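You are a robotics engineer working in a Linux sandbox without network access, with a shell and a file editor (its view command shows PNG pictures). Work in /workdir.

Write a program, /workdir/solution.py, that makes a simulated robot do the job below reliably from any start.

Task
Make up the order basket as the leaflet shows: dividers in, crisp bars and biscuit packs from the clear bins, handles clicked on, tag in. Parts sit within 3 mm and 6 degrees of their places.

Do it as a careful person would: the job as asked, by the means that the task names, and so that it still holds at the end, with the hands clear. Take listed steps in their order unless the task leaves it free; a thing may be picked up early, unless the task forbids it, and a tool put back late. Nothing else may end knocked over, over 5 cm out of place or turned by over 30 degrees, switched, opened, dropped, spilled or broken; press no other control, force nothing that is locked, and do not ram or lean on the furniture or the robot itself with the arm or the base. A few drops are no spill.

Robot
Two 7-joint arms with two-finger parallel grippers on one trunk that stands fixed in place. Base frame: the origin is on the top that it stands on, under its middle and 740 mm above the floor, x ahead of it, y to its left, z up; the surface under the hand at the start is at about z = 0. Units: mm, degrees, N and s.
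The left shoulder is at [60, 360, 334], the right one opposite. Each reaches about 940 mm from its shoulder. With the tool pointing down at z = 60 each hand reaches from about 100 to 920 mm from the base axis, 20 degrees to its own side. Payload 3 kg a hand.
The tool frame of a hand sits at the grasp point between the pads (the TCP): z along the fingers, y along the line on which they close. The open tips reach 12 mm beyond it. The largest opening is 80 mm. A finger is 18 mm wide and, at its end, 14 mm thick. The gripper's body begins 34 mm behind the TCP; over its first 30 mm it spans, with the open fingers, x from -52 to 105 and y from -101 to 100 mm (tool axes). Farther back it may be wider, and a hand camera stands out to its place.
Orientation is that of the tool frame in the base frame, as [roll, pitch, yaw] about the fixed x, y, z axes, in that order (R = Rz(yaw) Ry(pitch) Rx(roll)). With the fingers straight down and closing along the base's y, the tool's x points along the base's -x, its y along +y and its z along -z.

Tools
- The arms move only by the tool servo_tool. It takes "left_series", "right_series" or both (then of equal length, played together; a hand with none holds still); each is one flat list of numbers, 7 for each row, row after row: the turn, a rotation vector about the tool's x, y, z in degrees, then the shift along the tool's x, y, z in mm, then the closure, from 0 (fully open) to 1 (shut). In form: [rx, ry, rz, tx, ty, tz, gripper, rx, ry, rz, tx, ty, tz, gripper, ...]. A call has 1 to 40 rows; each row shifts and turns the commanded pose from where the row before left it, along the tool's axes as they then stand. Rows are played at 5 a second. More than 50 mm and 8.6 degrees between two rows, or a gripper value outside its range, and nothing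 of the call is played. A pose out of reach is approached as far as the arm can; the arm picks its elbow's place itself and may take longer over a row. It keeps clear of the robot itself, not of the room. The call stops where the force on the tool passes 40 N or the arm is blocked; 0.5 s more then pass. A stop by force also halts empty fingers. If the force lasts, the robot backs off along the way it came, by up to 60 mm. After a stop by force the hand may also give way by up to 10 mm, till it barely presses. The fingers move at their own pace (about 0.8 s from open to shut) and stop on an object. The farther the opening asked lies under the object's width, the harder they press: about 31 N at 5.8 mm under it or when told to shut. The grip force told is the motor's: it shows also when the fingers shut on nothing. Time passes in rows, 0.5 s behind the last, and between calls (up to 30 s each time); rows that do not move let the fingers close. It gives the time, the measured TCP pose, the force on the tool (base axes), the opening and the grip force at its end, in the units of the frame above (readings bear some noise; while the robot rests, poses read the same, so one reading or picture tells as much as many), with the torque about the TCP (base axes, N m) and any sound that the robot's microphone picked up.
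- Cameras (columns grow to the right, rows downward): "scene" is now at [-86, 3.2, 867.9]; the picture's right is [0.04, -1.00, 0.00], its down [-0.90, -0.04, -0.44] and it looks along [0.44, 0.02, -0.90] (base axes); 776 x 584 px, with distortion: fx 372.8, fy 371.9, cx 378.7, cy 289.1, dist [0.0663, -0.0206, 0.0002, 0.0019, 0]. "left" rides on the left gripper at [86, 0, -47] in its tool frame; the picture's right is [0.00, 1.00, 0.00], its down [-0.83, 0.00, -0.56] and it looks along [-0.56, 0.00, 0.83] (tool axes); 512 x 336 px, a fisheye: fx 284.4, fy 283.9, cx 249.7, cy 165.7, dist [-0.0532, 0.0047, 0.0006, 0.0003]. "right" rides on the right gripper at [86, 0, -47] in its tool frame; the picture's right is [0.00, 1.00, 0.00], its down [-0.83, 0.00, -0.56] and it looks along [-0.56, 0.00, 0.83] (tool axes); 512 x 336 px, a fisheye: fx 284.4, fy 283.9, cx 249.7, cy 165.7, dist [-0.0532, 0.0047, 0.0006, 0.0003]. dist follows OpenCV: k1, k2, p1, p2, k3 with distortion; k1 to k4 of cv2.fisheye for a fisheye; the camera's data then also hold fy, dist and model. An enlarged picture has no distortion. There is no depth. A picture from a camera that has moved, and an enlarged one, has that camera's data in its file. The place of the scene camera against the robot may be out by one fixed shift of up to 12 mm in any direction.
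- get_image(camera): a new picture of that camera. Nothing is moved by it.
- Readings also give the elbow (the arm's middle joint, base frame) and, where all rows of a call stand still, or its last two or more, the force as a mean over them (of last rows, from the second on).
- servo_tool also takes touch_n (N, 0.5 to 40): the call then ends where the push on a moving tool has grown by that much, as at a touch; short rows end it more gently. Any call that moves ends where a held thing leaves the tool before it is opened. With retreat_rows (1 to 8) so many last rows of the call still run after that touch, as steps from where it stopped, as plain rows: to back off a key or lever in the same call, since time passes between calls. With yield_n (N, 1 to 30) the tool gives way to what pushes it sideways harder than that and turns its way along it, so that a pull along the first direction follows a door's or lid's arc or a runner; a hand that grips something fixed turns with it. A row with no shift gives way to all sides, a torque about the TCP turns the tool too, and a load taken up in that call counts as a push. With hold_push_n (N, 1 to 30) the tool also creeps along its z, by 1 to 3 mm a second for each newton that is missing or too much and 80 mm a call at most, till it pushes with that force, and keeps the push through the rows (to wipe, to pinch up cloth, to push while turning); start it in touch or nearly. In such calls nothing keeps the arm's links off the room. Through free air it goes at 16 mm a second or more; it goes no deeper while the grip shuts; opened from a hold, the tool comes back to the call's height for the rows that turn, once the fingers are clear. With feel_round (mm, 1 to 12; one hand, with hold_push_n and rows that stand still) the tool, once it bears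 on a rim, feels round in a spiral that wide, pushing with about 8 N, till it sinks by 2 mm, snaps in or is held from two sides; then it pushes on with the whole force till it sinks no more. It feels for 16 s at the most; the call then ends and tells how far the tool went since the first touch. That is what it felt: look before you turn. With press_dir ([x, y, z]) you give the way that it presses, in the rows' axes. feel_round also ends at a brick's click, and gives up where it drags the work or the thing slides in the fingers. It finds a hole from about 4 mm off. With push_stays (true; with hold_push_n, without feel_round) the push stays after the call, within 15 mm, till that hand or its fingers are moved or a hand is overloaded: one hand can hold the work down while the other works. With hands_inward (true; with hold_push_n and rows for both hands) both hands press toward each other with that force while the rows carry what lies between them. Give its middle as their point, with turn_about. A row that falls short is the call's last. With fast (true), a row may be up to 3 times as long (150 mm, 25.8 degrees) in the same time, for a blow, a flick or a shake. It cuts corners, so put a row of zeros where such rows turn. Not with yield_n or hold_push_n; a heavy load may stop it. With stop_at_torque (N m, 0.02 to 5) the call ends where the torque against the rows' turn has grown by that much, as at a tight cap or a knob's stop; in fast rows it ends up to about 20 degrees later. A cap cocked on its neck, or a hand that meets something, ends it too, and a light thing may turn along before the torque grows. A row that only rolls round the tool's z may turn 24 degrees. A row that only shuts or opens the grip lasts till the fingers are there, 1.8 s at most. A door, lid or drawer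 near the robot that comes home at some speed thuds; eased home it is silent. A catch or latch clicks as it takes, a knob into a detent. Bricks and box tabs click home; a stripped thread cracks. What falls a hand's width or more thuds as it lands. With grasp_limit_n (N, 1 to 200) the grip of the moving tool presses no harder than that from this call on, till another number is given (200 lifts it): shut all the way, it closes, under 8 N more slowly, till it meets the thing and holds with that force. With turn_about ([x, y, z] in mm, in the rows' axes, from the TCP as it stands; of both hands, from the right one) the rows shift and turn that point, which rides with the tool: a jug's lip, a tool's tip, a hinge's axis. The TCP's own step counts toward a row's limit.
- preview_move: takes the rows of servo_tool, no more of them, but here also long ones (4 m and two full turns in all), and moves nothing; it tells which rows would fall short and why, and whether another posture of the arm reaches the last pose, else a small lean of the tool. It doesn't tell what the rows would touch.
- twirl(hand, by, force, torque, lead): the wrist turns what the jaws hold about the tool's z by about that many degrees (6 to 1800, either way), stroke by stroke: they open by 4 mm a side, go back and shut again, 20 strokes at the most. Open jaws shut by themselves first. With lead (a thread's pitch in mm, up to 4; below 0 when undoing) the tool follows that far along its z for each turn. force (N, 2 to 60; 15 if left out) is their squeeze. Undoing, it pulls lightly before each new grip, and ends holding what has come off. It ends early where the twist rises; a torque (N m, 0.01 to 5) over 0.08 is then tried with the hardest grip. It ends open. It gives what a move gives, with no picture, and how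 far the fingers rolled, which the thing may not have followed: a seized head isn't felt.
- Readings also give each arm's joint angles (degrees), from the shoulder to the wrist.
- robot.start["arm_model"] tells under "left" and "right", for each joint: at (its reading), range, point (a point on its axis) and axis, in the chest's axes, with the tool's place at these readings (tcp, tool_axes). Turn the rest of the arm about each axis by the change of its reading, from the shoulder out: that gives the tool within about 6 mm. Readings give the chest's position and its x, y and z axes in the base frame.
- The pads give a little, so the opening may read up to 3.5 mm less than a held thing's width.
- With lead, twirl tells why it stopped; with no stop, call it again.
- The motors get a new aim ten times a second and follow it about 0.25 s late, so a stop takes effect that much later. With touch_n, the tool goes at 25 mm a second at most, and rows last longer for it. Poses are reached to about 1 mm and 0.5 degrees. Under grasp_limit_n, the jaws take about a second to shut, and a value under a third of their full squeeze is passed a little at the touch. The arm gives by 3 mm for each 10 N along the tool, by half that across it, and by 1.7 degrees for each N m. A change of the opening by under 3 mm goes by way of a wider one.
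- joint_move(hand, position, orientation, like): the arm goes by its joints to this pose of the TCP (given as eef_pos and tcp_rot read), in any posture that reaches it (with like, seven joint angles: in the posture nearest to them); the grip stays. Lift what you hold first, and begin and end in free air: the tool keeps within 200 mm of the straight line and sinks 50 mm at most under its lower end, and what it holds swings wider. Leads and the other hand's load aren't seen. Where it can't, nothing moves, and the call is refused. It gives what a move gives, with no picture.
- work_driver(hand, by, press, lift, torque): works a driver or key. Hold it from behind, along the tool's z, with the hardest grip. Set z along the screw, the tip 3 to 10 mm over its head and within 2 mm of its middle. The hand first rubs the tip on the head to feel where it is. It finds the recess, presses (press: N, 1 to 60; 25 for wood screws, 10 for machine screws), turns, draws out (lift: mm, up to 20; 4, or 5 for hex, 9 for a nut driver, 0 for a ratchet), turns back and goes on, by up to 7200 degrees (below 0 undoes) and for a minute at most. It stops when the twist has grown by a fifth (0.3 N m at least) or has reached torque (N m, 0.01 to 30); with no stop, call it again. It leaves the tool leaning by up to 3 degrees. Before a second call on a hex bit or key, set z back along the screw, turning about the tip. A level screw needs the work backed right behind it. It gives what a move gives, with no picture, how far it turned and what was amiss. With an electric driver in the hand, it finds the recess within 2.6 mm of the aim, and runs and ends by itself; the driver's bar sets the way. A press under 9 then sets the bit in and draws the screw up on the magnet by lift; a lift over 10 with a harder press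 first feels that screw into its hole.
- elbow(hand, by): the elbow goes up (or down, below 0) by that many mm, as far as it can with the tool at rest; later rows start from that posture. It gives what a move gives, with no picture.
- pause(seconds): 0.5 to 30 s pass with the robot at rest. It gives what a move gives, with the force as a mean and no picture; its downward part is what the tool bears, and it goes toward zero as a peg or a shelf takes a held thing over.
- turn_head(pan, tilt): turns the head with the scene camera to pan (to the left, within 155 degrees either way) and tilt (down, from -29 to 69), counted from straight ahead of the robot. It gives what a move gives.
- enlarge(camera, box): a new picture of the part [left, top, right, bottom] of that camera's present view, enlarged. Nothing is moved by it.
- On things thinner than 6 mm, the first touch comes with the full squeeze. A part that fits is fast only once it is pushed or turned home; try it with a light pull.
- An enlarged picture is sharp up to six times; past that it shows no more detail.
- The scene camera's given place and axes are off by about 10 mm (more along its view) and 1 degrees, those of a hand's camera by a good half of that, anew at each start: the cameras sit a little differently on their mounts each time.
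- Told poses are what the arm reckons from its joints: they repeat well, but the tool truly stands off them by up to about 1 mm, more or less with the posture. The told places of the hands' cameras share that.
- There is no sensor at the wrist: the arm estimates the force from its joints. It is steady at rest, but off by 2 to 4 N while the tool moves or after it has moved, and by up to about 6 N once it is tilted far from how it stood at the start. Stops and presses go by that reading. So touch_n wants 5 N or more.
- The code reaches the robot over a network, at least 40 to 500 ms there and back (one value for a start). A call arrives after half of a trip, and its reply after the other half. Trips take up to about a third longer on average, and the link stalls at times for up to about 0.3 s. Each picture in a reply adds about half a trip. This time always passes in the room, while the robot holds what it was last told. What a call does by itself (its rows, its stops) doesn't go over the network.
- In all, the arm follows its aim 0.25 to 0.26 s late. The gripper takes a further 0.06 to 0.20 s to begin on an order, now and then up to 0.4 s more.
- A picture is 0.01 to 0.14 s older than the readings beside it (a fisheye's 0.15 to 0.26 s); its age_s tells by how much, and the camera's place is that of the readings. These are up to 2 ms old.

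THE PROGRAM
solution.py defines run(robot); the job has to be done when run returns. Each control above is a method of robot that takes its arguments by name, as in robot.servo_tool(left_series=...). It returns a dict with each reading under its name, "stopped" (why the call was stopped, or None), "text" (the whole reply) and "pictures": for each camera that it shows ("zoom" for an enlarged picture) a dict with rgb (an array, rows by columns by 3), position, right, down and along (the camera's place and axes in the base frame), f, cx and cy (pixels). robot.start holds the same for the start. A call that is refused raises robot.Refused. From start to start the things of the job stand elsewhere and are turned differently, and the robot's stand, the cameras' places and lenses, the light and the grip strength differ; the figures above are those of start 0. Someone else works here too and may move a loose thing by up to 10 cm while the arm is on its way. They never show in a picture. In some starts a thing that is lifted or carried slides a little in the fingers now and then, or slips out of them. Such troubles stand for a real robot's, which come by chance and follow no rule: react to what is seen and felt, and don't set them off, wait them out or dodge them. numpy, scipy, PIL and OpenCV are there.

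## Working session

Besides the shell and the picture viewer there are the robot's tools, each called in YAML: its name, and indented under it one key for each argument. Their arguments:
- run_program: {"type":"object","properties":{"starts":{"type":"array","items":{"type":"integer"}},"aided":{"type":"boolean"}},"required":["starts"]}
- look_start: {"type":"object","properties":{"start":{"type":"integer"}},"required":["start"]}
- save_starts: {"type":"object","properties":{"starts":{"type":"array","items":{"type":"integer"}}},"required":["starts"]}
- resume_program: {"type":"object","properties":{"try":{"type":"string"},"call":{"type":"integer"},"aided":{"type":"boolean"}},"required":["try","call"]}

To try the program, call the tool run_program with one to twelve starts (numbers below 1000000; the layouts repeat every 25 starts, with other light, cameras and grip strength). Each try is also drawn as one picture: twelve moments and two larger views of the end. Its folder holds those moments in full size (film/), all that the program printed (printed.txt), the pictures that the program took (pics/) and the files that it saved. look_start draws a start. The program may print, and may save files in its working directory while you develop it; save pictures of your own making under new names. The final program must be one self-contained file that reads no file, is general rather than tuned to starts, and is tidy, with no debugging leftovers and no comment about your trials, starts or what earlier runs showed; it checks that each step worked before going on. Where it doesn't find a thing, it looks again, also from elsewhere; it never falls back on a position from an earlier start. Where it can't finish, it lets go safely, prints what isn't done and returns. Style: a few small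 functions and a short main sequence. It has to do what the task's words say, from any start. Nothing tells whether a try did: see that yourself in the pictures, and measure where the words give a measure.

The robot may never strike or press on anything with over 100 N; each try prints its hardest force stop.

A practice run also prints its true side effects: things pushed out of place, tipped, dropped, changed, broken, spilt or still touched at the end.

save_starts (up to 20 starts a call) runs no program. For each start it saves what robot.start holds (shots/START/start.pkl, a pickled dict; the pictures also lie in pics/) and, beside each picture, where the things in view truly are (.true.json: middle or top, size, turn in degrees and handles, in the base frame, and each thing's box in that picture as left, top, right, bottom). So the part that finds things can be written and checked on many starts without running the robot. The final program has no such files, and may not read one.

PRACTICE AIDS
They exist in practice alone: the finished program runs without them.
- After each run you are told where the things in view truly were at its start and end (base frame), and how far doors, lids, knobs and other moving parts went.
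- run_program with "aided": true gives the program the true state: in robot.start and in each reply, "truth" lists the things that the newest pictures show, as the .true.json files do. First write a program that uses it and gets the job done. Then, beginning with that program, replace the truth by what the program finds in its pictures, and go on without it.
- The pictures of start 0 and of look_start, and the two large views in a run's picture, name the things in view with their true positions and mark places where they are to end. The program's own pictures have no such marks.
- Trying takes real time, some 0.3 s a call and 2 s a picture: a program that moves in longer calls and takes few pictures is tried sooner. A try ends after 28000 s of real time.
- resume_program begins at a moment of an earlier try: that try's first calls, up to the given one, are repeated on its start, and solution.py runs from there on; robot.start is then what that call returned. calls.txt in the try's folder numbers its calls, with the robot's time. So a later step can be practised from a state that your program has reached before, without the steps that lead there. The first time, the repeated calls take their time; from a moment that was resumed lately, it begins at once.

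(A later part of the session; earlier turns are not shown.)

```bash
cd /workdir && cat src/5_plan.py
```

```text
# ----------------------------------------------------------------------------------- planning

@dataclass(eq=False)
class Hold:
    """How a part sits in the fingers."""
    grip: np.ndarray            # the tool in the part's frame, before it is pitched
    pitch: float
    width: float
    cost: float

    def tool(self, skew=0.0, roll=0.0):
        return self.grip @ frame(yaw=skew, roll=roll) @ frame(pitch=self.pitch)


@dataclass(eq=False)
class Way:
    """A way of the hand down and up again."""
    low: np.ndarray
    clear: np.ndarray           # straight above low
    top: np.ndarray
    opening: float
    cost: float

    def poses(self):
        return [self.low, (self.low + self.clear) / 2, *np.linspace(self.clear, self.top, 4)]

    def hover(self, arm, blocks):
        """The posture, its cost and the pose at which an arm begins the way; near its shoulder that lies lower."""
        return arm.linkage.posture(self.poses(), blocks, arm.joints, spare=2)

    def shunned_cost(self, shunned):
        """shunned are poses of the tool at which something has failed."""
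        return 3 * sum(gap(self.low, pose) < 15 and norm(turn_between(self.low, pose)) < 12 for pose in shunned)


@dataclass
class Plan:
    arm: Arm
    grasp: tuple                # the thing, its hold, and the flip, skew and roll of the hand at the pick
    way: Way
    cost: float


def holds(kind):
    grips = [(frame(x, 0, z), KINDS[kind].width, cost) for x, z, cost in KINDS[kind].grips]
    if kind in PACKS:
        grips.append((frame(z=23, yaw=90), 73, 2.5))
    return [Hold(grip @ DOWN, pitch, width, cost + abs(pitch) / 15 + (pitch < 0))
            for grip, width, cost in grips for pitch in (0, 15, 30, 45, -15, -30)]


def attitudes(kind):
    """How a part may be held over its place: either way round, a pack also leaning; (turn, pose, cost)."""
    return [(turn, frame(z=15, roll=lean) @ frame(z=-15, yaw=turn), abs(lean) / 5)
            for turn, lean in product((0, 180), (0, 15, -15, 25, -25) if kind in PACKS else (0,))]


def way_up(low, opening, rise, hanging, blocks, margin=2.0):
    """The way straight up by the rise, then back along the tool till what hangs below can travel."""
    clear, shape = raised(low, rise), hand_balls(opening)
    top = clear @ frame(z=max(TRAVEL_HEIGHT + hanging - clear[2, 3], 20) / clear[2, 2])
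    if hand_clearance(low, shape, blocks + FIXED) > margin:
        poses = np.vstack([np.linspace(low, clear, 4), np.linspace(clear, top, 6)[1:]])
        room = hand_clearance(poses, shape, blocks + FIXED).min()
        if room > margin:
            return Way(low, clear, top, opening, max(0, 7 - room) / 3)


def way_to_pick(thing, hold, flip, skew, roll, blocks):
    """The way to set the open fingers round a part; where it is tight, one of them keeps closer to the part."""
    across, best = np.radians(abs(skew)), None
    opening = round(min(FULL_OPENING, hold.width / np.cos(across) + 18 * np.tan(across) + 10 + abs(roll) / 3))
    low = thing.pose @ frame(yaw=flip) @ hold.tool(skew, roll)
    for aside in (0, 2.5, -2.5) if hold.width < 70 and not KINDS[thing.kind].stands else (0,):
        way = (not best or best.cost > 0.8) and way_up(low @ frame(y=aside), opening, 35, hold.grip[2, 3], blocks)
        if way:
            way.cost += abs(aside) / 6
            best = way if not best or way.cost < best.cost else best
    return best


def way_to_put(kind, tool, width, place, attitude, blocks):
    """The way to bring a part as deep into its place as there is room for the tool, given in its frame.

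    Plates and handles go all the way in. The fingers do not fit beside bars and packs, so these are
    let go just above their places, a bar with its far end dipped into its lane.
    """
    opening, near, place = min(FULL_OPENING, width + 8), np.copysign(1, tool[0, 3]), place @ attitude[1]
    stages = product(range(0, 31 if kind == "bar" else 1, 6), range(0, 1 if KINDS[kind].stands else 66, 2))
    stages = sorted((fall + 0.6 * tilt, tilt, fall) for tilt, fall in stages)
    lows = [place @ frame(-near * BAR_FOOT, 0, fall, pitch=-near * tilt) @ frame(near * BAR_FOOT) @ tool
            for _, tilt, fall in stages]
    for index in np.flatnonzero(hand_clearance(lows, hand_balls(opening), blocks) > 2)[:12]:
        (sinking, _, fall), low = stages[index], lows[index]
        foot = place[2, 3] + fall
        way = way_up(low, opening, max(15, SOCKET_TOP + 15 - foot), low[2, 3] - foot, blocks)
        if way:
            way.cost = attitude[2] + sinking / (4 if kind == "bar" else 12) + way.cost * KINDS[kind].stands
            return way


def plan_carry(arms, things, place, obstacles, shunned):
    """The best arm, thing, hold and ways to bring one of these like things to the place, or None.

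    obstacles(thing) gives the blocks of everything else; arms maps each arm to the cost of using it.
    """
    kind, blocks = things[0].kind, {thing: obstacles(thing) for thing in things}
    postures, picks, best = {}, {}, None

    def strain(arm, way, thing):
        if (arm, way) not in postures:
            postures[arm, way] = way.hover(arm, blocks[thing])
        return postures[arm, way][1] if postures[arm, way] else np.inf

    options = []
    for hold, attitude in product(holds(kind), attitudes(kind)):
        put = way_to_put(kind, hold.tool(), hold.width, place, attitude, blocks[things[0]])
        skews = (0, 15, -15, 30, -30) if not KINDS[kind].stands and hold.width < 70 else (0,)
        rolls = (0,) if KINDS[kind].stands else (0, 10, -10, 20, -20)
        flips = attitude[:1] if kind == "tag" else (0, 180)
        cost = put and hold.cost + put.cost + put.shunned_cost(shunned)
        options += [(cost + abs(skew) / 8 + abs(roll) / 4, put, (thing, hold, flip, skew, roll))
                    for thing, flip, skew, roll in product(things, flips, skews, rolls) if put]
    for cost, put, grasp in sorted(options, key=lambda option: option[0]):
        thing, hold = grasp[:2]
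        if best and (cost > best.cost - 0.8 or len(postures) > 300):
            break
        if grasp not in picks:
            picks[grasp] = way_to_pick(*grasp, blocks[thing])
        for arm, total in arms.items() if picks[grasp] else ():
            total += cost + picks[grasp].cost + picks[grasp].shunned_cost(shunned)
            for way in (put, picks[grasp]):
                total += strain(arm, way, thing) if total < (best.cost if best else np.inf) else 0
            if total < (best.cost if best else np.inf):
                best = Plan(arm, grasp, picks[grasp], total)
    return best


def best_way(arms, ways, blocks, shunned):
    """Of ways, each with a tag, the cheapest that an arm can follow: (arm, way, tag)."""
    best, least = None, np.inf
    ways = [(way.cost + way.shunned_cost(shunned), way, tag) for way, tag in ways if way]
    for (cost, way, tag), (arm, arm_cost) in product(sorted(ways, key=lambda entry: entry[0]), arms.items()):
        found = cost + arm_cost < least - (1.5 if len(ways) > 10 else 0) and way.hover(arm, blocks)
        if found and cost + arm_cost + found[1] < least:
            best, least = (arm, way, tag), cost + arm_cost + found[1]
    if not best:
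        raise Trouble("the hand finds no way to the place")
    return best


def freer_place(thing, blocks):
    """A place close by at which the hand has clearly more room round a bar or pack, as a Thing; or None."""
    tools = np.array([frame(yaw=flip) @ hold.tool() for hold, flip in product(holds(thing.kind), (0, 180)) if hold.cost < 2.5])
    hand, blocks = hand_balls(KINDS[thing.kind].width + 10), blocks + FIXED

    def ease(pose):
        return hand_clearance(pose @ tools, hand, blocks).clip(0, 8).mean() - gap(pose, thing.pose) / 40

    best, most = None, ease(thing.pose) + 0.5
    for along, across in product((0, 18, -18, 36, -36), (0, 14, -14, 26, -26)):
        pose = thing.pose @ frame(along, across)
        room = hand_clearance(raised(np.linspace(thing.pose, pose, 6), 8), kind_balls(thing.kind), blocks)
        if room.min() > min(room[0] - 0.5, 4) and room[-1] > 4 and ease(pose) > most:
            best, most = Thing(thing.kind, pose), ease(pose)
    return best


def ways_to_draw(thing, place, blocks):
    """Ways to set the shut fingertips on a bar or pack, each with the tool's pose on the part."""
    top = 2 * KINDS[thing.kind].solids[0][0][2]
    spots = product((0, 17, -17, 34, -34), (0, 4, -4, 8, -8)) if thing.kind == "bar" else product(
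        (0, 8, -8), (0, 7, -7, 14, -14))
    for (along, aside), pitch in product(spots, (0, 10, 20, 30)):
        tools = np.array([frame(along, aside, top, yaw) @ DOWN @ frame(pitch=pitch) @ frame(9 * bool(pitch), 0, -12)
                          for yaw in range(0, 360, 20)])
        for tool, room in zip(tools, hand_clearance(place @ tools, hand_balls(0), blocks)):
            way = room > 1 and way_up(thing.pose @ tool, 0, 25, top, blocks, margin=1)
            if way:
                way.cost += pitch / 15 + abs(along) / 60 + abs(aside) / 8 + max(0, 7 - room) / 5 - gap(way.low, place @ tool) / 3
                yield way, tool
```

```bash
cd /workdir && cat src/6_job.py; cat devsrc/trace.py
```

```text
# ------------------------------------------------------------------------------- what is known

SEARCH = ((0, 0), (0, 0), (2.2, 0), (-2.2, 0), (0, 2), (0, -2), (4.2, 0), (-4.2, 0))
LENGTHWISE = [frame(x) for x in (9, -9, 18, -18)]
PARTS = ("handle", "bar", "peach", "milk", "tag", "divider")


class Table:
    """The things that have been seen, and which of them are in their places."""

    def __init__(self):
        self.basket, self.leaflet = None, None
        self.loose, self.placed, self.bystanders = [], {}, []

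    def things(self):
        return [thing for thing in (self.basket, self.leaflet, *self.loose, *self.placed.values()) if thing]

    def covers(self, without=None):
        """What may hide a thing from a camera."""
        return FIXED + [b for thing in self.things() if thing is not without and thing.kind not in BINS
                        for b in thing.blocks()]

    def obstacles(self, without=None):
        """The things and the walls; the wall ahead is right behind the leaflet."""
        ahead = carry(self.leaflet.pose, np.array([[-210, 195, 0], [210, 195, 0]]))[:, 0].max() if self.leaflet else 700
        walls = [block(frame(ahead + 500), (500, 3000, 3000)), block(frame(0, 1520), (3000, 500, 3000))]
        return walls + [b for thing in self.things() + self.bystanders if thing is not without for b in thing.blocks()]

    def place(self, step):
        return self.basket.pose @ ORDER[step][1]

    def landing(self, step):
        """Where a part is put: an outer bar keeps a little farther from the rib beside its lane."""
        kind, place = ORDER[step]
        return self.basket.pose @ frame(2 * np.sign(place[0, 3]) * (kind == "bar" and abs(place[0, 3]) > 40)) @ place

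    def set_basket(self, pose):
        for thing in self.placed.values():
            thing.pose = pose @ inv(self.basket.pose) @ thing.pose
        self.basket = Thing("basket", pose)

    def follow_basket(self, view, load=()):
        """Corrects the basket's pose by a view, and tells whether that showed it."""
        covers = FIXED + list(load) + [b for thing in self.placed.values() for b in thing.blocks()]
        seen = sight(view, self.basket, covers, (10, 10, 1, 5, 0.15, 0.15))
        if seen.support < 0.6:
            found = find([view], "basket", covers)
            seen = sight(view, found[0], covers, (10, 10, 1, 5, 0.15, 0.15)) if found else seen
        if seen.support >= 0.6 and seen.shown > 0.2:
            self.set_basket(upright(seen.pose @ frame(z=RIM), 0))
            return True

    def update(self, views, search=False):
        """Corrects the loose parts by the views; with search, or where one is gone, looks for more."""
        for thing in list(self.loose):
            now = weigh(views, thing, self.covers(thing))
            if now.votes > 0.04:
                thing.pose, thing.votes = now.pose, thing.votes + now.votes
            elif now.votes < -0.06:
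                self.loose.remove(thing)
                search = True
        for kind in PARTS if search else ():
            found = find(views, kind, self.covers())
            self.loose += [thing for thing in found if gap(thing.pose, self.basket.pose) < 850]
        for kind in BINS if search else ():
            taken = [thing for thing in self.things() if thing.kind in ("basket", "leaflet", *BINS)]
            found = [] if self.candidates(kind) else find(views, kind, self.covers())
            self.loose += [thing for thing in found if all(gap(thing.pose, other.pose) > 150 for other in taken)][:1]

    def candidates(self, kind):
        """The surest loose parts of a kind, as many as are still needed."""
        needed = KINDS[kind].count - sum(thing.kind == kind for thing in self.placed.values())
        return sorted((thing for thing in self.loose if thing.kind == kind), key=lambda thing: -thing.votes)[:needed]

    def error(self, step):
        """How far a placed part is from its place, and how far it is turned from it."""
        pose, place = self.placed[step].pose, self.place(step)
        return gap(pose, place), norm(turn_between(pose, place))

    def is_off(self, step, slack):
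        shift, turn = self.error(step)
        return not KINDS[ORDER[step][0]].stands and (shift > 1.8 + slack or turn > 3.5 + 2 * slack)

    def measure(self, view, step, search=False):
        """Corrects a placed part's pose by a view, and tells whether that showed it well."""
        thing = self.placed[step]
        covers = self.covers(thing)
        if KINDS[thing.kind].stands:
            seen = sight(view, thing, covers, (2, 2, 2, 2, 1, 1))
            return seen.support > 0.55 and seen.shown > 0.3
        moves = [*LENGTHWISE, frame(0, 7), frame(0, -7), frame(yaw=15), frame(yaw=-15)]
        for other in find([view], thing.kind, covers) if search else ():
            moves += [inv(thing.pose) @ upright(other.pose, FLOOR)] * bool(gap(other.pose, self.place(step)) < 60)
        seen = sight_near(view, thing, covers, (8, 8, 0.5, 8, 0.3, 0.3), moves)
        if seen:
            thing.pose = seen.pose @ frame(yaw=180 * (norm(turn_between(seen.pose, self.place(step))) > 90))
        return bool(seen)


# ------------------------------------------------------------------------------------ the job

class Job:
    def __init__(self, robot):
        self.arms = [Arm(robot, "right"), Arm(robot, "left")]
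        self.workers, self.arm = list(self.arms), None
        self.table = Table()
        self.shunned, self.failed_arms = [], []
        self.done = set()

    def use(self, arm):
        """Parks the other arm, and gives what this one has to keep clear of."""
        other, self.arm = next(other for other in self.arms if other is not arm), arm
        blocks = self.table.obstacles() + ([] if self.table.leaflet else [floor_at(270)])
        other.park(blocks + arm.blocks())
        return blocks + other.blocks()

    def costs_of(self, arms):
        return {arm: 0.7 * (arm is not self.arm) + self.failed_arms.count(arm) + (arm not in self.workers)
                for arm in arms}

    # -- looking round

    def get_ready(self):
        """Brings the hands up and away from the wall, finds the basket and measures the cameras on it."""
        for arm in self.arms:
            up = raised(arm.pose, max(350 - arm.pose[2, 3], 0))
            arm.go(up, frame(min(550 - up[0, 3], 0)) @ up)
        views = {arm: self.sweep(arm) for arm in self.arms[::-1]}
        found = find(sum(views.values(), []), "basket", FIXED, ROUGHLY) or find(self.comb(), "basket", FIXED, ROUGHLY)
        if not found:
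            raise Trouble("the basket is not to be seen")
        self.table.basket = found[0]
        for arm in self.arms:
            views[arm] += self.measure_camera(arm)
            for view in views[arm]:
                view.correct(arm.camera_fix)
        if not self.workers:
            raise Trouble("no camera could be measured")
        self.take_stock([view for arm in self.workers for view in views[arm]])

    def sweep(self, arm):
        views, blocks = [], self.use(arm)
        for posture in LOOKOUTS if arm.side == "right" else LOOKOUTS[:-1]:
            arm.travel(posture, blocks)
            views.append(arm.look())
        return views

    def comb(self, turn=0):
        """Closer views of the whole table."""
        views, middle = [], self.table.basket.pose[1, 3] if self.table.basket else -200
        for y, x in product(middle + np.arange(-520, 530, 260), (100, 350, 580)):
            arm = min(self.workers, key=lambda arm: abs(arm.linkage.points[0, 1] - y))
            views.append(self.view_of(arm, (x, y, 0), turn, 440))
        return [view for view in views if view]

    def view_of(self, arm, point, turn, distance):
        try:
            return arm.look_at(np.array(point), turn, distance, self.use(arm))
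        except Trouble:
            return None

    def measure_camera(self, arm):
        """Calibrates an arm's camera on the basket; an arm that gets no good views of it does no work."""
        views, basket = [], self.table.basket.pose
        for turn, along in ((0, -100), (-90, 0), (0, 100), (90, 0), (45, 0), (-45, 0)):
            point = (basket @ frame(along, 0, RIM))[:3, 3]
            if norm(basket[:2, 3] - arm.linkage.points[0, :2]) < 700:
                views += filter(None, [self.view_of(arm, point, turn, 360)])
            fix = calibrate(views, basket) if len(views) >= 4 else None
            if fix is not None:
                arm.camera_fix = fix
                return views
        self.workers.remove(arm)
        return []

    def take_stock(self, views):
        table = self.table
        for basket in find(views, "basket", FIXED)[:1]:
            table.set_basket(basket.pose)
        table.leaflet = next(iter(find(views, "leaflet", FIXED + table.basket.blocks())), table.leaflet)
        table.update(views, search=True)
        for kind in {*BYSTANDERS} - {thing.kind for thing in table.bystanders}:
            table.bystanders += [thing for thing in find(views, kind, FIXED) if gap(thing.pose, table.basket.pose) > 520][:1]

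    # -- fetching

    def hover(self, arm, way, without=None):
        """Brings an arm to the beginning of a way, and gives that pose."""
        blocks = self.use(arm)
        found = way.hover(arm, self.table.obstacles(without))
        if not found:
            raise Trouble("the arm finds no posture")
        arm.travel(found[0], blocks, found[2])
        return found[2]

    def plan(self, step, things, obstacles):
        return plan_carry(self.costs_of(self.workers), things, self.table.landing(step), obstacles, self.shunned)

    def choose(self, step, attempt):
        """Plans how to fetch a part for this step; where none is known or in reach, looks round again."""
        table, kind = self.table, ORDER[step][0]
        things = table.candidates(kind)
        plan = things and self.plan(step, things, table.obstacles)
        for thing in [] if KINDS[kind].stands else [plan.grasp[0]] if plan else things:
            freer = freer_place(thing, table.obstacles(thing))
            easier = freer and self.plan(step, [freer], lambda _: table.obstacles(thing))
            if easier and (not plan or easier.cost + 2 < plan.cost):
                self.make_room(easier.arm, thing)
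                plan = self.plan(step, things, table.obstacles)
                break
        if not plan:
            self.take_stock(self.comb((0, 60, -60)[attempt % 3]))
            raise Trouble("no %s was found within reach" % kind)
        return plan

    def make_room(self, arm, thing):
        """Draws a bar or pack away from what it lies too close to."""
        self.confirm(thing, next(self.views_of(thing.pose[:3, 3], (0, 45, -45), arm), None))
        freer = freer_place(thing, self.table.obstacles(thing))
        if freer:
            self.draw(thing, freer.pose)

    def confirm(self, thing, view):
        """Corrects what is known by a view; if that does not show this loose part, looks for it there."""
        votes = thing.votes
        if not view:
            raise Trouble("the %s cannot be looked at" % thing.kind)
        self.table.update([view])
        if thing not in self.table.loose or thing.votes == votes:
            self.table.loose = [other for other in self.table.loose if other is not thing]
            self.table.update([view], search=True)
            raise Trouble("the %s is not where it was" % thing.kind)

    def look_before_pick(self, arm, thing):
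        """Upright parts are looked at from the side, since their ends do not show from straight above."""
        above = arm.aim
        if KINDS[thing.kind].stands:
            arm.go(min((above @ frame(y=side) for side in (90, -90)), key=lambda pose: pose[0, 3]))
        view = arm.look()
        if KINDS[thing.kind].stands:
            arm.go(above)
        self.confirm(thing, view)

    def reach_round(self, arm, way, width):
        """Lowers the open fingers round a part; where one of them is stopped, a little aside."""
        low, clear = way.low, way.clear
        for aside in (frame(), frame(y=3.5), frame(y=-3.5)):
            arm.go(clear @ aside, speed=40)
            if arm.move(low @ aside, speed=25, touch_n=7):
                return
            if arm.pose[2, 3] < low[2, 3] + 10:
                arm.grip(width + 2)
                arm.move(low @ aside, speed=15, touch_n=7)
                return
            arm.go(clear @ aside, speed=40)
        raise Trouble("something is in the way of the fingers")

    def pick(self, plan):
        arm, (thing, hold, flip, skew, roll) = plan.arm, plan.grasp
        self.shunned.append(plan.way.low)
        arm.grip(plan.way.opening)
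        above = self.hover(arm, plan.way, thing)
        self.look_before_pick(arm, thing)
        way = way_to_pick(*plan.grasp, self.table.obstacles(thing))
        if not way:
            raise Trouble("there is no room for the hand")
        arm.go(way.clear)
        self.reach_round(arm, way, hold.width)
        arm.grip(0, grasp_limit_n=200 if KINDS[thing.kind].stands else 12)
        slack = abs(roll) / 4
        if not max(hold.width - 4, 1.5) < arm.opening < hold.width + 2.5 + slack:
            arm.grip(way.opening)
            raise Trouble("the fingers missed the %s" % thing.kind)
        self.shunned.pop()
        self.table.loose.remove(thing)
        askew = np.clip((arm.opening - hold.width + 0.3) / (slack + 0.01), 0, 1)
        arm.held, arm.hold, arm.way_back, arm.failed_puts = thing, hold, way, 0
        deeper = way.low[2, 3] - arm.pose[2, 3]
        arm.in_hand = inv(raised(frame(yaw=flip) @ hold.tool(roll=askew * roll), -deeper))
        arm.go(raised(arm.aim, 35), speed=60)
        arm.go(above)

    def put_back(self, arm):
        """Sets the held part down where it was taken from."""
        way = arm.way_back
        above = self.hover(arm, way)
        arm.go(way.clear, speed=80)
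        arm.move(raised(way.low, -2), speed=12, touch_n=9)
        self.table.loose.append(arm.held)
        self.let_go(arm, way, above)

    def let_go(self, arm, way, above):
        arm.held = None
        arm.grip(way.opening)
        arm.go(raised(arm.aim, way.clear[2, 3] - way.low[2, 3]), speed=60)
        arm.go(above)

    # -- putting in

    def line_up(self, arm, step, attitude):
        """The way to put the held part, by a fresh look at it and at the basket."""
        view, kind = arm.look(), arm.held.kind
        held, slides = Thing(kind, view.tool @ arm.in_hand), [*LENGTHWISE, frame(z=-6)]
        seen = kind in PACKS and sight_near(view, held, [], GRIPPED, slides) or sight(view, held, [], GRIPPED)
        if seen.support > 0.6 and not KINDS[kind].stands:
            arm.in_hand = inv(view.tool) @ seen.pose
        before = self.table.place(step)
        self.table.follow_basket(view, Thing(kind, arm.aim @ arm.in_hand).blocks())
        if gap(before, self.table.place(step)) > 15:
            raise Trouble("the basket has been moved")
< truncated lines 313-333 >
                self.shunned.pop()
                table.placed[step] = Thing(kind, table.place(step))
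                return self.let_go(arm, way, above)
            arm.go(raised(arm.pose, way.clear[2, 3] - arm.pose[2, 3]), way.clear, speed=40)
        raise Trouble("the %s does not go in" % kind)

    def lower(self, arm, low, along, across):
        """Lowers the held part to its place, a little aside of it; False if it stops on the way."""
        kind = arm.held.kind
        end = np.sign(arm.in_hand[0, 0]) * KINDS[kind].solids[0][1][0]

        def tool(out, height, tilt=0.0):
            """The tool's pose for the part's lower corner on the camera's side."""
            corner = frame(end + np.sign(end) * out, across, height, pitch=np.sign(end) * tilt)
            return low @ arm.in_hand @ corner @ frame(-end) @ inv(arm.in_hand)

        def height():
            return arm.pose[2, 3] - low[2, 3]

        if not KINDS[kind].stands:
            if not arm.move(low, speed=25, touch_n=7):
                arm.move(raised(arm.pose, 2))
            return height() < 12
        if kind == "divider":
            depth = RIM - FLOOR
            arm.go(tool(-6, depth + 3, 6), speed=50)
            if arm.move(tool(2.5, depth - 5.5, 6), tool(2.5, depth - 8), speed=12, touch_n=7):
                arm.move(tool(2, -6), speed=20, touch_n=8)
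            return height() < 15
        depth, clicks = SOCKET_TOP - RIM, arm.clicks
        if arm.move(tool(along, depth + 4), speed=25, touch_n=7):
            arm.move(tool(along, -4), speed=8, touch_n=7)
        if kind == "tag":
            if 2 < height() < depth - 2:
                arm.move(raised(arm.aim, -height() - 4), speed=8, touch_n=14)
            if height() > depth / 2:
                arm.play([np.zeros(6)] * 3, hold_push_n=12, feel_round=5)
            return height() < depth / 3
        for force in (16, 28) if height() < depth - 4 else ():
            arm.move(raised(arm.aim, -12), speed=10, touch_n=force)
            if arm.clicks > clicks:
                return True
        return arm.clicks > clicks or height() < depth / 2

    # -- checking

    def views_of(self, point, turns, arm=None):
        arm = arm or (self.arm if self.arm in self.workers else self.workers[0])
        return filter(None, (self.view_of(arm, point, turn, 310) for turn in turns))

    def locate(self, step):
        """Measures a placed part, from where the hand is or from other sides. One that lies elsewhere is loose again."""
        table, kind, views = self.table, ORDER[step][0], []
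        at_once = [self.arm.look()] if self.arm in self.workers else []
        for view in chain(at_once, self.views_of(table.place(step)[:3, 3], (0, 90, -90, 45, -45))):
            views.append(view)
            if table.follow_basket(view) and table.measure(view, step, search=len(views) > 1):
                return
        unseen, needed = table.placed.pop(step), len(table.candidates(kind))
        table.update(views, search=True)
        if len(table.candidates(kind)) <= needed:
            table.placed[step] = unseen
        raise Trouble("the %s is not in its place" % kind)

    def draw(self, thing, place):
        """Draws a bar or pack to a place, with the shut fingertips on its top; gives the pose it began at."""
        blocks = self.table.obstacles(thing)
        arm, way, tool = best_way(self.costs_of(self.arms), ways_to_draw(thing, place, blocks), blocks, self.shunned)
        self.shunned.append(way.low)
        arm.grip(0, grasp_limit_n=200)
        above = self.hover(arm, way, thing)
        arm.go(way.clear)
        arm.move(raised(way.low, -6), speed=15, touch_n=6)
        lag = (place - thing.pose)[:2, 3] * 0.8 / max(gap(place, thing.pose), 2)
        goal = frame(*lag, arm.pose[2, 3] - 1.5 - (place @ tool)[2, 3]) @ place @ tool
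        arm.move(raised(arm.pose, -1.5), goal, speed=10, touch_n=18)
        thing.pose = place
        arm.move(raised(arm.pose, 25), speed=50)
        arm.move(above)
        return self.shunned.pop()

    def settle(self, step):
        """Checks a part, and draws a bar or pack that lies askew to its place."""
        before, drawn_at = np.inf, None
        for attempt in range(5):
            self.locate(step)
            if not self.table.is_off(step, 0.4 + attempt / 6):
                return
            error = np.dot(self.table.error(step), (1, 0.5))
            if error > 0.6 * before:
                self.shunned.append(drawn_at)
            before, drawn_at = error, self.draw(self.table.placed[step], self.table.place(step))
        raise Trouble("the %s stays askew" % ORDER[step][0])

    def inspect(self, steps):
        """Measures bars or packs that lie together from two sides, and gives those that are off."""
        table, offsets = self.table, {step: [] for step in steps}
        middle = np.mean([table.place(step)[:3, 3] for step in steps], axis=0)
        for view in self.views_of(middle + [0, 0, 30], (90, -90, 0, 45, -45)):
            for step in steps if table.follow_basket(view) else ():
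                if table.measure(view, step):
                    offset = inv(table.place(step)) @ table.placed[step].pose
                    offsets[step].append([*offset[:2, 3], 0, heading(offset)])
            if all(len(seen) > 2 or len(seen) == 2 and norm(np.subtract(*seen)[:2]) < 2 for seen in offsets.values()):
                break
        for step in filter(offsets.get, steps):
            table.placed[step].pose = table.place(step) @ frame(*np.median(offsets[step], axis=0))
        return offsets

    # -- steps and troubles

    def recover(self, trouble, step):
        """Brings the working hand up; it keeps what it still holds."""
        print("Step %d: %s" % (step + 1, trouble))
        arm = self.arm
        self.failed_arms.append(arm)
        if arm.held and arm.opening < max(arm.hold.width - 6, 1.5):
            if norm((arm.pose - self.table.place(step))[:2, 3]) < 70:
                self.table.placed[step] = Thing(arm.held.kind, self.table.place(step))
            else:
                self.table.loose.append(arm.held)
            arm.held = None
        arm.move(raised(arm.pose, max(TRAVEL_HEIGHT + 80 * bool(arm.held) + 25 - arm.pose[2, 3], 1)), speed=100)

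    def complete(self, step):
        """Does a step, with fresh tries after troubles; tells whether its part is in the basket."""
        self.failed_arms, unsettled = [], 0
        for attempt in range(10):
            try:
                if self.arm.held and self.arm.failed_puts >= 2:
                    self.put_back(self.arm)
                if step not in self.table.placed:
                    if not self.arm.held:
                        self.pick(self.choose(step, attempt))
                    self.put(self.arm, step)
                self.settle(step)
                self.done.add(step)
                break
            except Trouble as trouble:
                self.recover(trouble, step)
                unsettled += step in self.table.placed
                if unsettled >= 3:
                    break
        return step in self.table.placed

    def refine(self, steps):
        """Draws those of these bars or packs that a closer inspection finds off their places."""
        for attempt in range(4):
            seen = [step for step, offsets in self.inspect(steps).items() if offsets]
            off = [step for step in seen if self.table.is_off(step, attempt / 5)]
            self.done = (self.done | {*seen}) - {step for step in off if self.table.is_off(step, 1.2)}
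            if not off or attempt == 3:
                return
            for step in off:
                try:
                    self.draw(self.table.placed[step], self.table.place(step))
                except Trouble as trouble:
                    self.recover(trouble, step)

    def make_up(self):
        for kind, steps in groupby(range(len(ORDER)), key=lambda step: ORDER[step][0]):
            steps = list(steps)
            if not all(self.complete(step) for step in steps):
                return
            if not KINDS[kind].stands:
                self.refine(steps)

    def leave(self):
        """Sets down what is still held and takes the hands away."""
        if self.arm.held:
            self.put_back(self.arm)
        self.arm.park(self.use(self.arm))


def run(robot):
    job = Job(robot)
    try:
        job.get_ready()
        job.make_up()
        job.leave()
    except Trouble as trouble:
        print("Stopped:", trouble)
    left = [kind for step, (kind, _) in enumerate(ORDER) if step not in job.done]
    print("Not done: " + ", ".join(left) if left else "The basket is made up.")


# development tracing
def _truth(kind):
    return [(true_thing(t),t) for t in (SPY.truth or []) if true_thing(t) and true_thing(t).kind==kind]
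def _err(kind,pose):
    h=max(m[2]+k[2] for m,k in KINDS[kind].solids)/2 if kind!='leaflet' else 0
    c=carry(pose,np.array([[0,0,h]]))[0]; T=_truth(kind)
    if not T: return 'no truth'
    th,t=min(T,key=lambda a:norm(np.subtract(a[1]['centre'],c)))
    tc=np.array(t['centre']) if kind!='leaflet' else th.pose[:3,3]
    e=pose[:3,:3].T@(c-tc)
    return '(%.1f %.1f %.1f y%.1f t%d)'%(*e,(heading(pose)-heading(th.pose)+90)%180-90,t['tilt'])
def _wrap(cls,name,before=None,after=None):
    f=getattr(cls,name)
    def g(self,*a,**k):
        if before: before(self,*a,**k)
        r=f(self,*a,**k)
        if after: after(self,r,*a,**k)
        return r
    setattr(cls,name,g)
JOB=[None]
def _look(arm):
    import sys
    fr=sys._getframe(2); names=[]
    while fr and len(names)<3:
        if fr.f_code.co_name not in('g','<dictcomp>'): names.append(fr.f_code.co_name)
        fr=fr.f_back
    t=JOB[0].table; SPY.tag='<'.join(names)
    SPY.extra=dict(things=[(x.kind,x.pose.copy()) for x in t.things()],placed={k:v.pose.copy() for k,v in t.placed.items()},held=(arm.held.kind,arm.in_hand.copy()) if arm.held else None,aim=arm.aim.copy(),fix=arm.camera_fix.copy())
_wrap(Arm,'look',_look)
_wrap(Job,'__init__',after=lambda s,r,robot:JOB.__setitem__(0,s))
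def _stock(s,r,views):
    say('stock',[a.side for a in s.workers],' '.join('%s(%.0f,%.0f)%.2f'%(t.kind[:3]+'B'*(t.kind in BINS),*t.pose[:2,3],t.votes) for t in s.table.bystanders+s.table.things()))
_wrap(Job,'take_stock',after=_stock)
_wrap(Job,'measure_camera',after=lambda s,r,arm:say('camera',arm.side,len(r),arm.camera_fix[:3,3]))
_wrap(Job,'pick',lambda s,p:say('PICK',p.grasp[0].kind,p.grasp[0].pose[:2,3],p.arm.side,'cost',float(p.cost),p.grasp[1].grip[[0,2],3],p.grasp[1].pitch,p.grasp[1].width,p.grasp[2:]),lambda s,r,p:say('  picked',p.arm.opening))
_wrap(Job,'look_before_pick',after=lambda s,r,arm,t:say('  seen',_err(t.kind,t.pose)))
_sight=sight; LAST={}
def sight(view,thing,*a,**k):
    r=_sight(view,thing,*a,**k); LAST[thing.kind]='%.2f/%.2f/%.2f'%(r.shown,r.support,r.firmness); return r
_sn=sight_near
def sight_near(view,thing,*a,**k):
    r=_sn(view,thing,*a,**k)
    if r: LAST[thing.kind]='%.2f/%.2f/%.2f'%(r.shown,r.support,r.firmness)
    return r
def _lined(s,r,arm,step,turn):
    d=frame(yaw=0)@arm.hold.tool()@arm.in_hand
    say('  lined: held',LAST.get(arm.held.kind),_err(arm.held.kind,arm.aim@arm.in_hand),'slid',d[:3,3],'pitch %.1f'%np.degrees(np.arcsin(-d[2,0])),'basket',LAST.get('basket'),_err('basket',s.table.basket.pose),'fall %.0f tilt %.0f cam %s'%((r.low@arm.in_hand)[2,3]-s.table.place(step)[2,3],np.degrees(np.arccos(min(1,(r.low@arm.in_hand)[2,2]))),'%d/%d'%(turn[0]+turn[2],np.sign(-arm.hold.grip[0,3]))))
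_wrap(Job,'line_up',after=_lined)
_wrap(Job,'lower',after=lambda s,r,arm,low,a,b:KINDS[arm.held.kind].stands and say('  lowered',r,(a,b),arm.pose[:3,3]-low[:3,3],arm.force))
def _meas(s,r,view,step,search=False):
    s=JOB[0]; t=s.table.placed[step]; e=inv(s.table.place(step))@t.pose
    say('  measured',t.kind,r,LAST.get(t.kind),e[:3,3],'yaw %.1f'%heading(e),'vs truth',_err(t.kind,t.pose),'basket',LAST.get('basket'),_err('basket',s.table.basket.pose))
_wrap(Table,'measure',after=_meas)
def _drawn(s,low,*a):
    e=inv(s.table.basket.pose)@low; say('  drawn',s.arm.side[0],e[:2,3].round(),'yaw %.0f lean %.0f'%(heading(e),np.degrees(np.arccos(min(1,-e[2,2])))),'dz %.1f'%(s.arm.touch[2,3]-low[2,3]))
_wrap(Job,'draw',after=_drawn)
def _moved(s,r,*a,**k):
    if k.get('touch_n')==6: s.touch=s.pose
_wrap(Arm,'move',after=_moved)

def _rel(step):
    T=JOB[0].table; kind=ORDER[step][0]; B=_truth('basket'); P=_truth(kind)
    if not B or not P: return ''
    b=B[0][0].pose
    if norm(turn_between(b,T.basket.pose))>90: b=b@frame(yaw=180)
    pl=b@ORDER[step][1]; th=min(P,key=lambda a:gap(a[0].pose,pl))[0]; e=inv(pl)@th.pose
    return 'true(%.1f %.1f y%.0f)'%(*e[:2,3],(heading(e)+90)%180-90)
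def _insp(s,r,steps):
    for k,v in r.items(): say('  inspected',k,np.array(v)[:,[0,1,3]] if v else None,_rel(k))
_wrap(Job,'inspect',after=_insp)
_wrap(Job,'put_back',lambda s,arm:say('PUT BACK'))
_wrap(Job,'hover',after=lambda s,r,arm,way,*a:gap(r,way.top)>5 and say('  low hover',r[2,3],arm.joints.round()))

_wrap(Job,'make_room',lambda s,arm,t:say('ROOM',t.kind,t.pose[:2,3],arm.side),lambda s,r,arm,t:say('  room',t.pose[:2,3]))
def _bins(s,r,thing,view):
    T=[t for t in (SPY.truth or []) if ' bin' in t['name']]
    for b in s.table.loose:
        if b.kind in BINS and gap(b.pose,thing.pose)<220: say('  bin',b.pose[:2,3],heading(b.pose),[(t['centre'][:2],t['yaw']) for t in T if b.kind in t['name']])
_wrap(Job,'confirm',after=_bins)

def _score():
    from scipy.optimize import least_squares
    T=JOB[0].table
    if not SPY.truth or not T.basket: return
    x,y=T.basket.pose[:2,3]; seen={}
    SPY.r.turn_head(pan=float(np.degrees(np.arctan2(y,x+86))),tilt=55.0)
    truth=SPY.r.get_image(camera='scene')['truth']
    th=[(true_thing(t),t) for t in truth if true_thing(t)]
    B=[t for k,t in th if k.kind=='basket'][0]; b=np.array([*B['centre'][:2],B['yaw']],float)
    def errs(b,kind):
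        out=[]
        for k,P in ORDER:
            if k!=kind: continue
            pl=frame(b[0],b[1],0,b[2])@P; c=[(a,t) for a,t in th if a.kind==k]
            if not c: out.append([99,99,99,99,99]); continue
            a,t=min(c,key=lambda e:gap(e[0].pose,pl)); e=inv(pl)@a.pose
            out.append([*e[:3,3],(heading(e)+90)%180-90,t['tilt']])
        return np.array(out)
    f=least_squares(lambda x:np.r_[(x-b)/0.29,errs(x,'handle')[:,:2].ravel().clip(-3,3)/0.5,errs(x,'tag')[:,:2].ravel().clip(-3,3)/0.7,errs(x,'divider')[:,0].clip(-3,3)/0.8],b).x
    E={k:errs(f,k) for k in ('divider','bar','milk','peach','handle','tag')}; A=np.vstack(list(E.values()))
    w,wt=norm(A[:,:3],axis=1).max(),np.abs(A[:,3:]).max()
    print('Step score %s %.1f mm %.0f deg |'%('OK' if w<=3 and wt<=6 else 'BAD',w,wt),' '.join(k[0]+':'+'/'.join('%.1f'%x for x in norm(e[:,:3],axis=1)) for k,e in E.items()))
    print('errors',{k:e[:,:4].round(1).tolist() for k,e in E.items()})
_run0=run
def run(robot):
    _run0(robot); _score()
```

```bash
cd /workdir && sed -n 305,340p src/6_job.py; cat ed.py; cat mk.sh tr.sh; cat t47.py
```

```text
        held, slides = Thing(kind, view.tool @ arm.in_hand), [*LENGTHWISE, frame(z=-6)]
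        seen = kind in PACKS and sight_near(view, held, [], GRIPPED, slides) or sight(view, held, [], GRIPPED)
        if seen.support > 0.6 and not KINDS[kind].stands:
            arm.in_hand = inv(view.tool) @ seen.pose
        before = self.table.place(step)
        self.table.follow_basket(view, Thing(kind, arm.aim @ arm.in_hand).blocks())
        if gap(before, self.table.place(step)) > 15:
            raise Trouble("the basket has been moved")
        way = self.way_in(arm, step, attitude)
        if not way:
            raise Trouble("there is no room for the hand")
        return way

    def way_in(self, arm, step, attitude):
        table = self.table
        return way_to_put(arm.held.kind, inv(arm.in_hand), arm.hold.width, table.landing(step), attitude, table.obstacles())

    def put(self, arm, step):
        kind, table = arm.held.kind, self.table
        arm.failed_puts += 1
        ways = [(self.way_in(arm, step, one), one) for one in attitudes(kind)[:1 if kind == "tag" else None]]
        _, way, attitude = best_way({arm: 0}, ways, table.obstacles(), self.shunned)
        self.shunned.append(way.low)
        above = self.hover(arm, way)
        way = self.line_up(arm, step, attitude)
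        arm.go(way.clear)
        for along, across in SEARCH if KINDS[kind].stands else SEARCH[:1]:
            way = self.line_up(arm, step, attitude) if KINDS[kind].stands else way
            if self.lower(arm, way.low, along, across):
                self.shunned.pop()
                table.placed[step] = Thing(kind, table.place(step))
                return self.let_go(arm, way, above)
            arm.go(raised(arm.pose, way.clear[2, 3] - arm.pose[2, 3]), way.clear, speed=40)
        raise Trouble("the %s does not go in" % kind)

    def lower(self, arm, low, along, across):
def sub(f,a,b):
    s=open(f).read(); assert a in s,(f,a); open(f,'w').write(s.replace(a,b,1))
def cut(f,a,b,new):
    s=open(f).read(); i=s.index(a); j=s.index(b,i) if b else len(s); open(f,'w').write(s[:i]+new+s[j:])
H,T,S,A,M,P,J=['/workdir/src/'+x+'.py' for x in('0_head','1_things','2_see','3_arm','4_move','5_plan','6_job')]
cd /workdir; python3 build.py src/[0-9]_*.py truthlib.py devsrc/trace.py devsrc/spy.py && python3 -m pyflakes solution.py 2>/dev/null; python3 -c "exec(open('/workdir/solution.py').read())"
# usage: tr.sh run start [grep pattern]
cut -c1-200 /workdir/runs/$1_start$2/trace.txt | sed 's/the force on the tool changed by as much as was asked.*/TOUCH/; s/measured/meas/; s/vs truth/~/; s/lined: held/held/; s/basket/b/; s/, /,/g; s/ 0\.0 y/ y/g; s/ t0)/)/g' | grep -v "TOUCH'}$" | grep -E "${3:-.}"
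from vlib import *
import re,glob
rows=[]
for d in sorted(glob.glob('runs/02[1-9]_start*')+glob.glob('runs/03*_start*')):
    if not os.path.exists(d+'/trace.txt'): continue
    n,s=map(int,re.findall(r'\d+',d))
    try: L=load(n,s)
    except: continue
    txt=open(d+'/trace.txt').read()
    for a,b in zip(L,L[1:]):
        if a['tag'].startswith('line_up') and a['extra']['held'] and a['extra']['held'][0]=='bar' and not b['extra']['held'] and b['truth']:
            m=re.search(r'\[%d t=\d+\]\s+lined.*fall (\d+) tilt (\d+)'%a['n'],txt)
            if not m: continue
            step=max(b['extra']['placed']); 
            if ORDER[step][0]!='bar': continue
            B=[true_thing(t).pose for t in b['truth'] if 'order basket' in t['name']]
            if not B: continue
            mine=[p for k,p in b['extra']['things'] if k=='basket'][0]; B=B[0]
            if norm(turn_between(B,mine))>90: B=B@frame(yaw=180)
            pl=B@ORDER[step][1]; P=[t for t in b['truth'] if t['name']=='crisp bar']
            t=min(P,key=lambda t:norm(np.subtract(t['centre'][:2],pl[:2,3]))); e=(inv(pl)@[*t['centre'],1])
            held=a['extra']['aim']@a['extra']['held'][1]; near=np.sign((inv(pl)@a['extra']['aim'])[0,3]-(inv(pl)@held)[0,3])
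            gx=abs(inv(a['extra']['held'][1])[0,3]); out=np.sign(ORDER[step][1][0,3])*-1
            tilt=int(m[2]); rows.append((step<4,tilt,int(m[1])-41*np.sin(np.radians(tilt)),gx,e[0]*near,e[1]*out,t['tilt'],s))
R=np.array(rows,float); pickle.dump(R,open('drops.pkl','wb'))
for o in (1,0):
  for t in sorted(set(R[:,1])):
    r=R[(R[:,0]==o)&(R[:,1]==t)]
    if len(r): print('outer' if o else 'inner','tilt',t,'n',len(r),'fall',r[:,2].mean().round(),'grip',r[:,3].mean().round(),'along',np.sort(r[:,4]).round().astype(int).tolist(),'across %.1f±%.1f'%(r[:,5].mean(),r[:,5].std()),'tilted',r[r[:,6]>2][:,6:].tolist())
```

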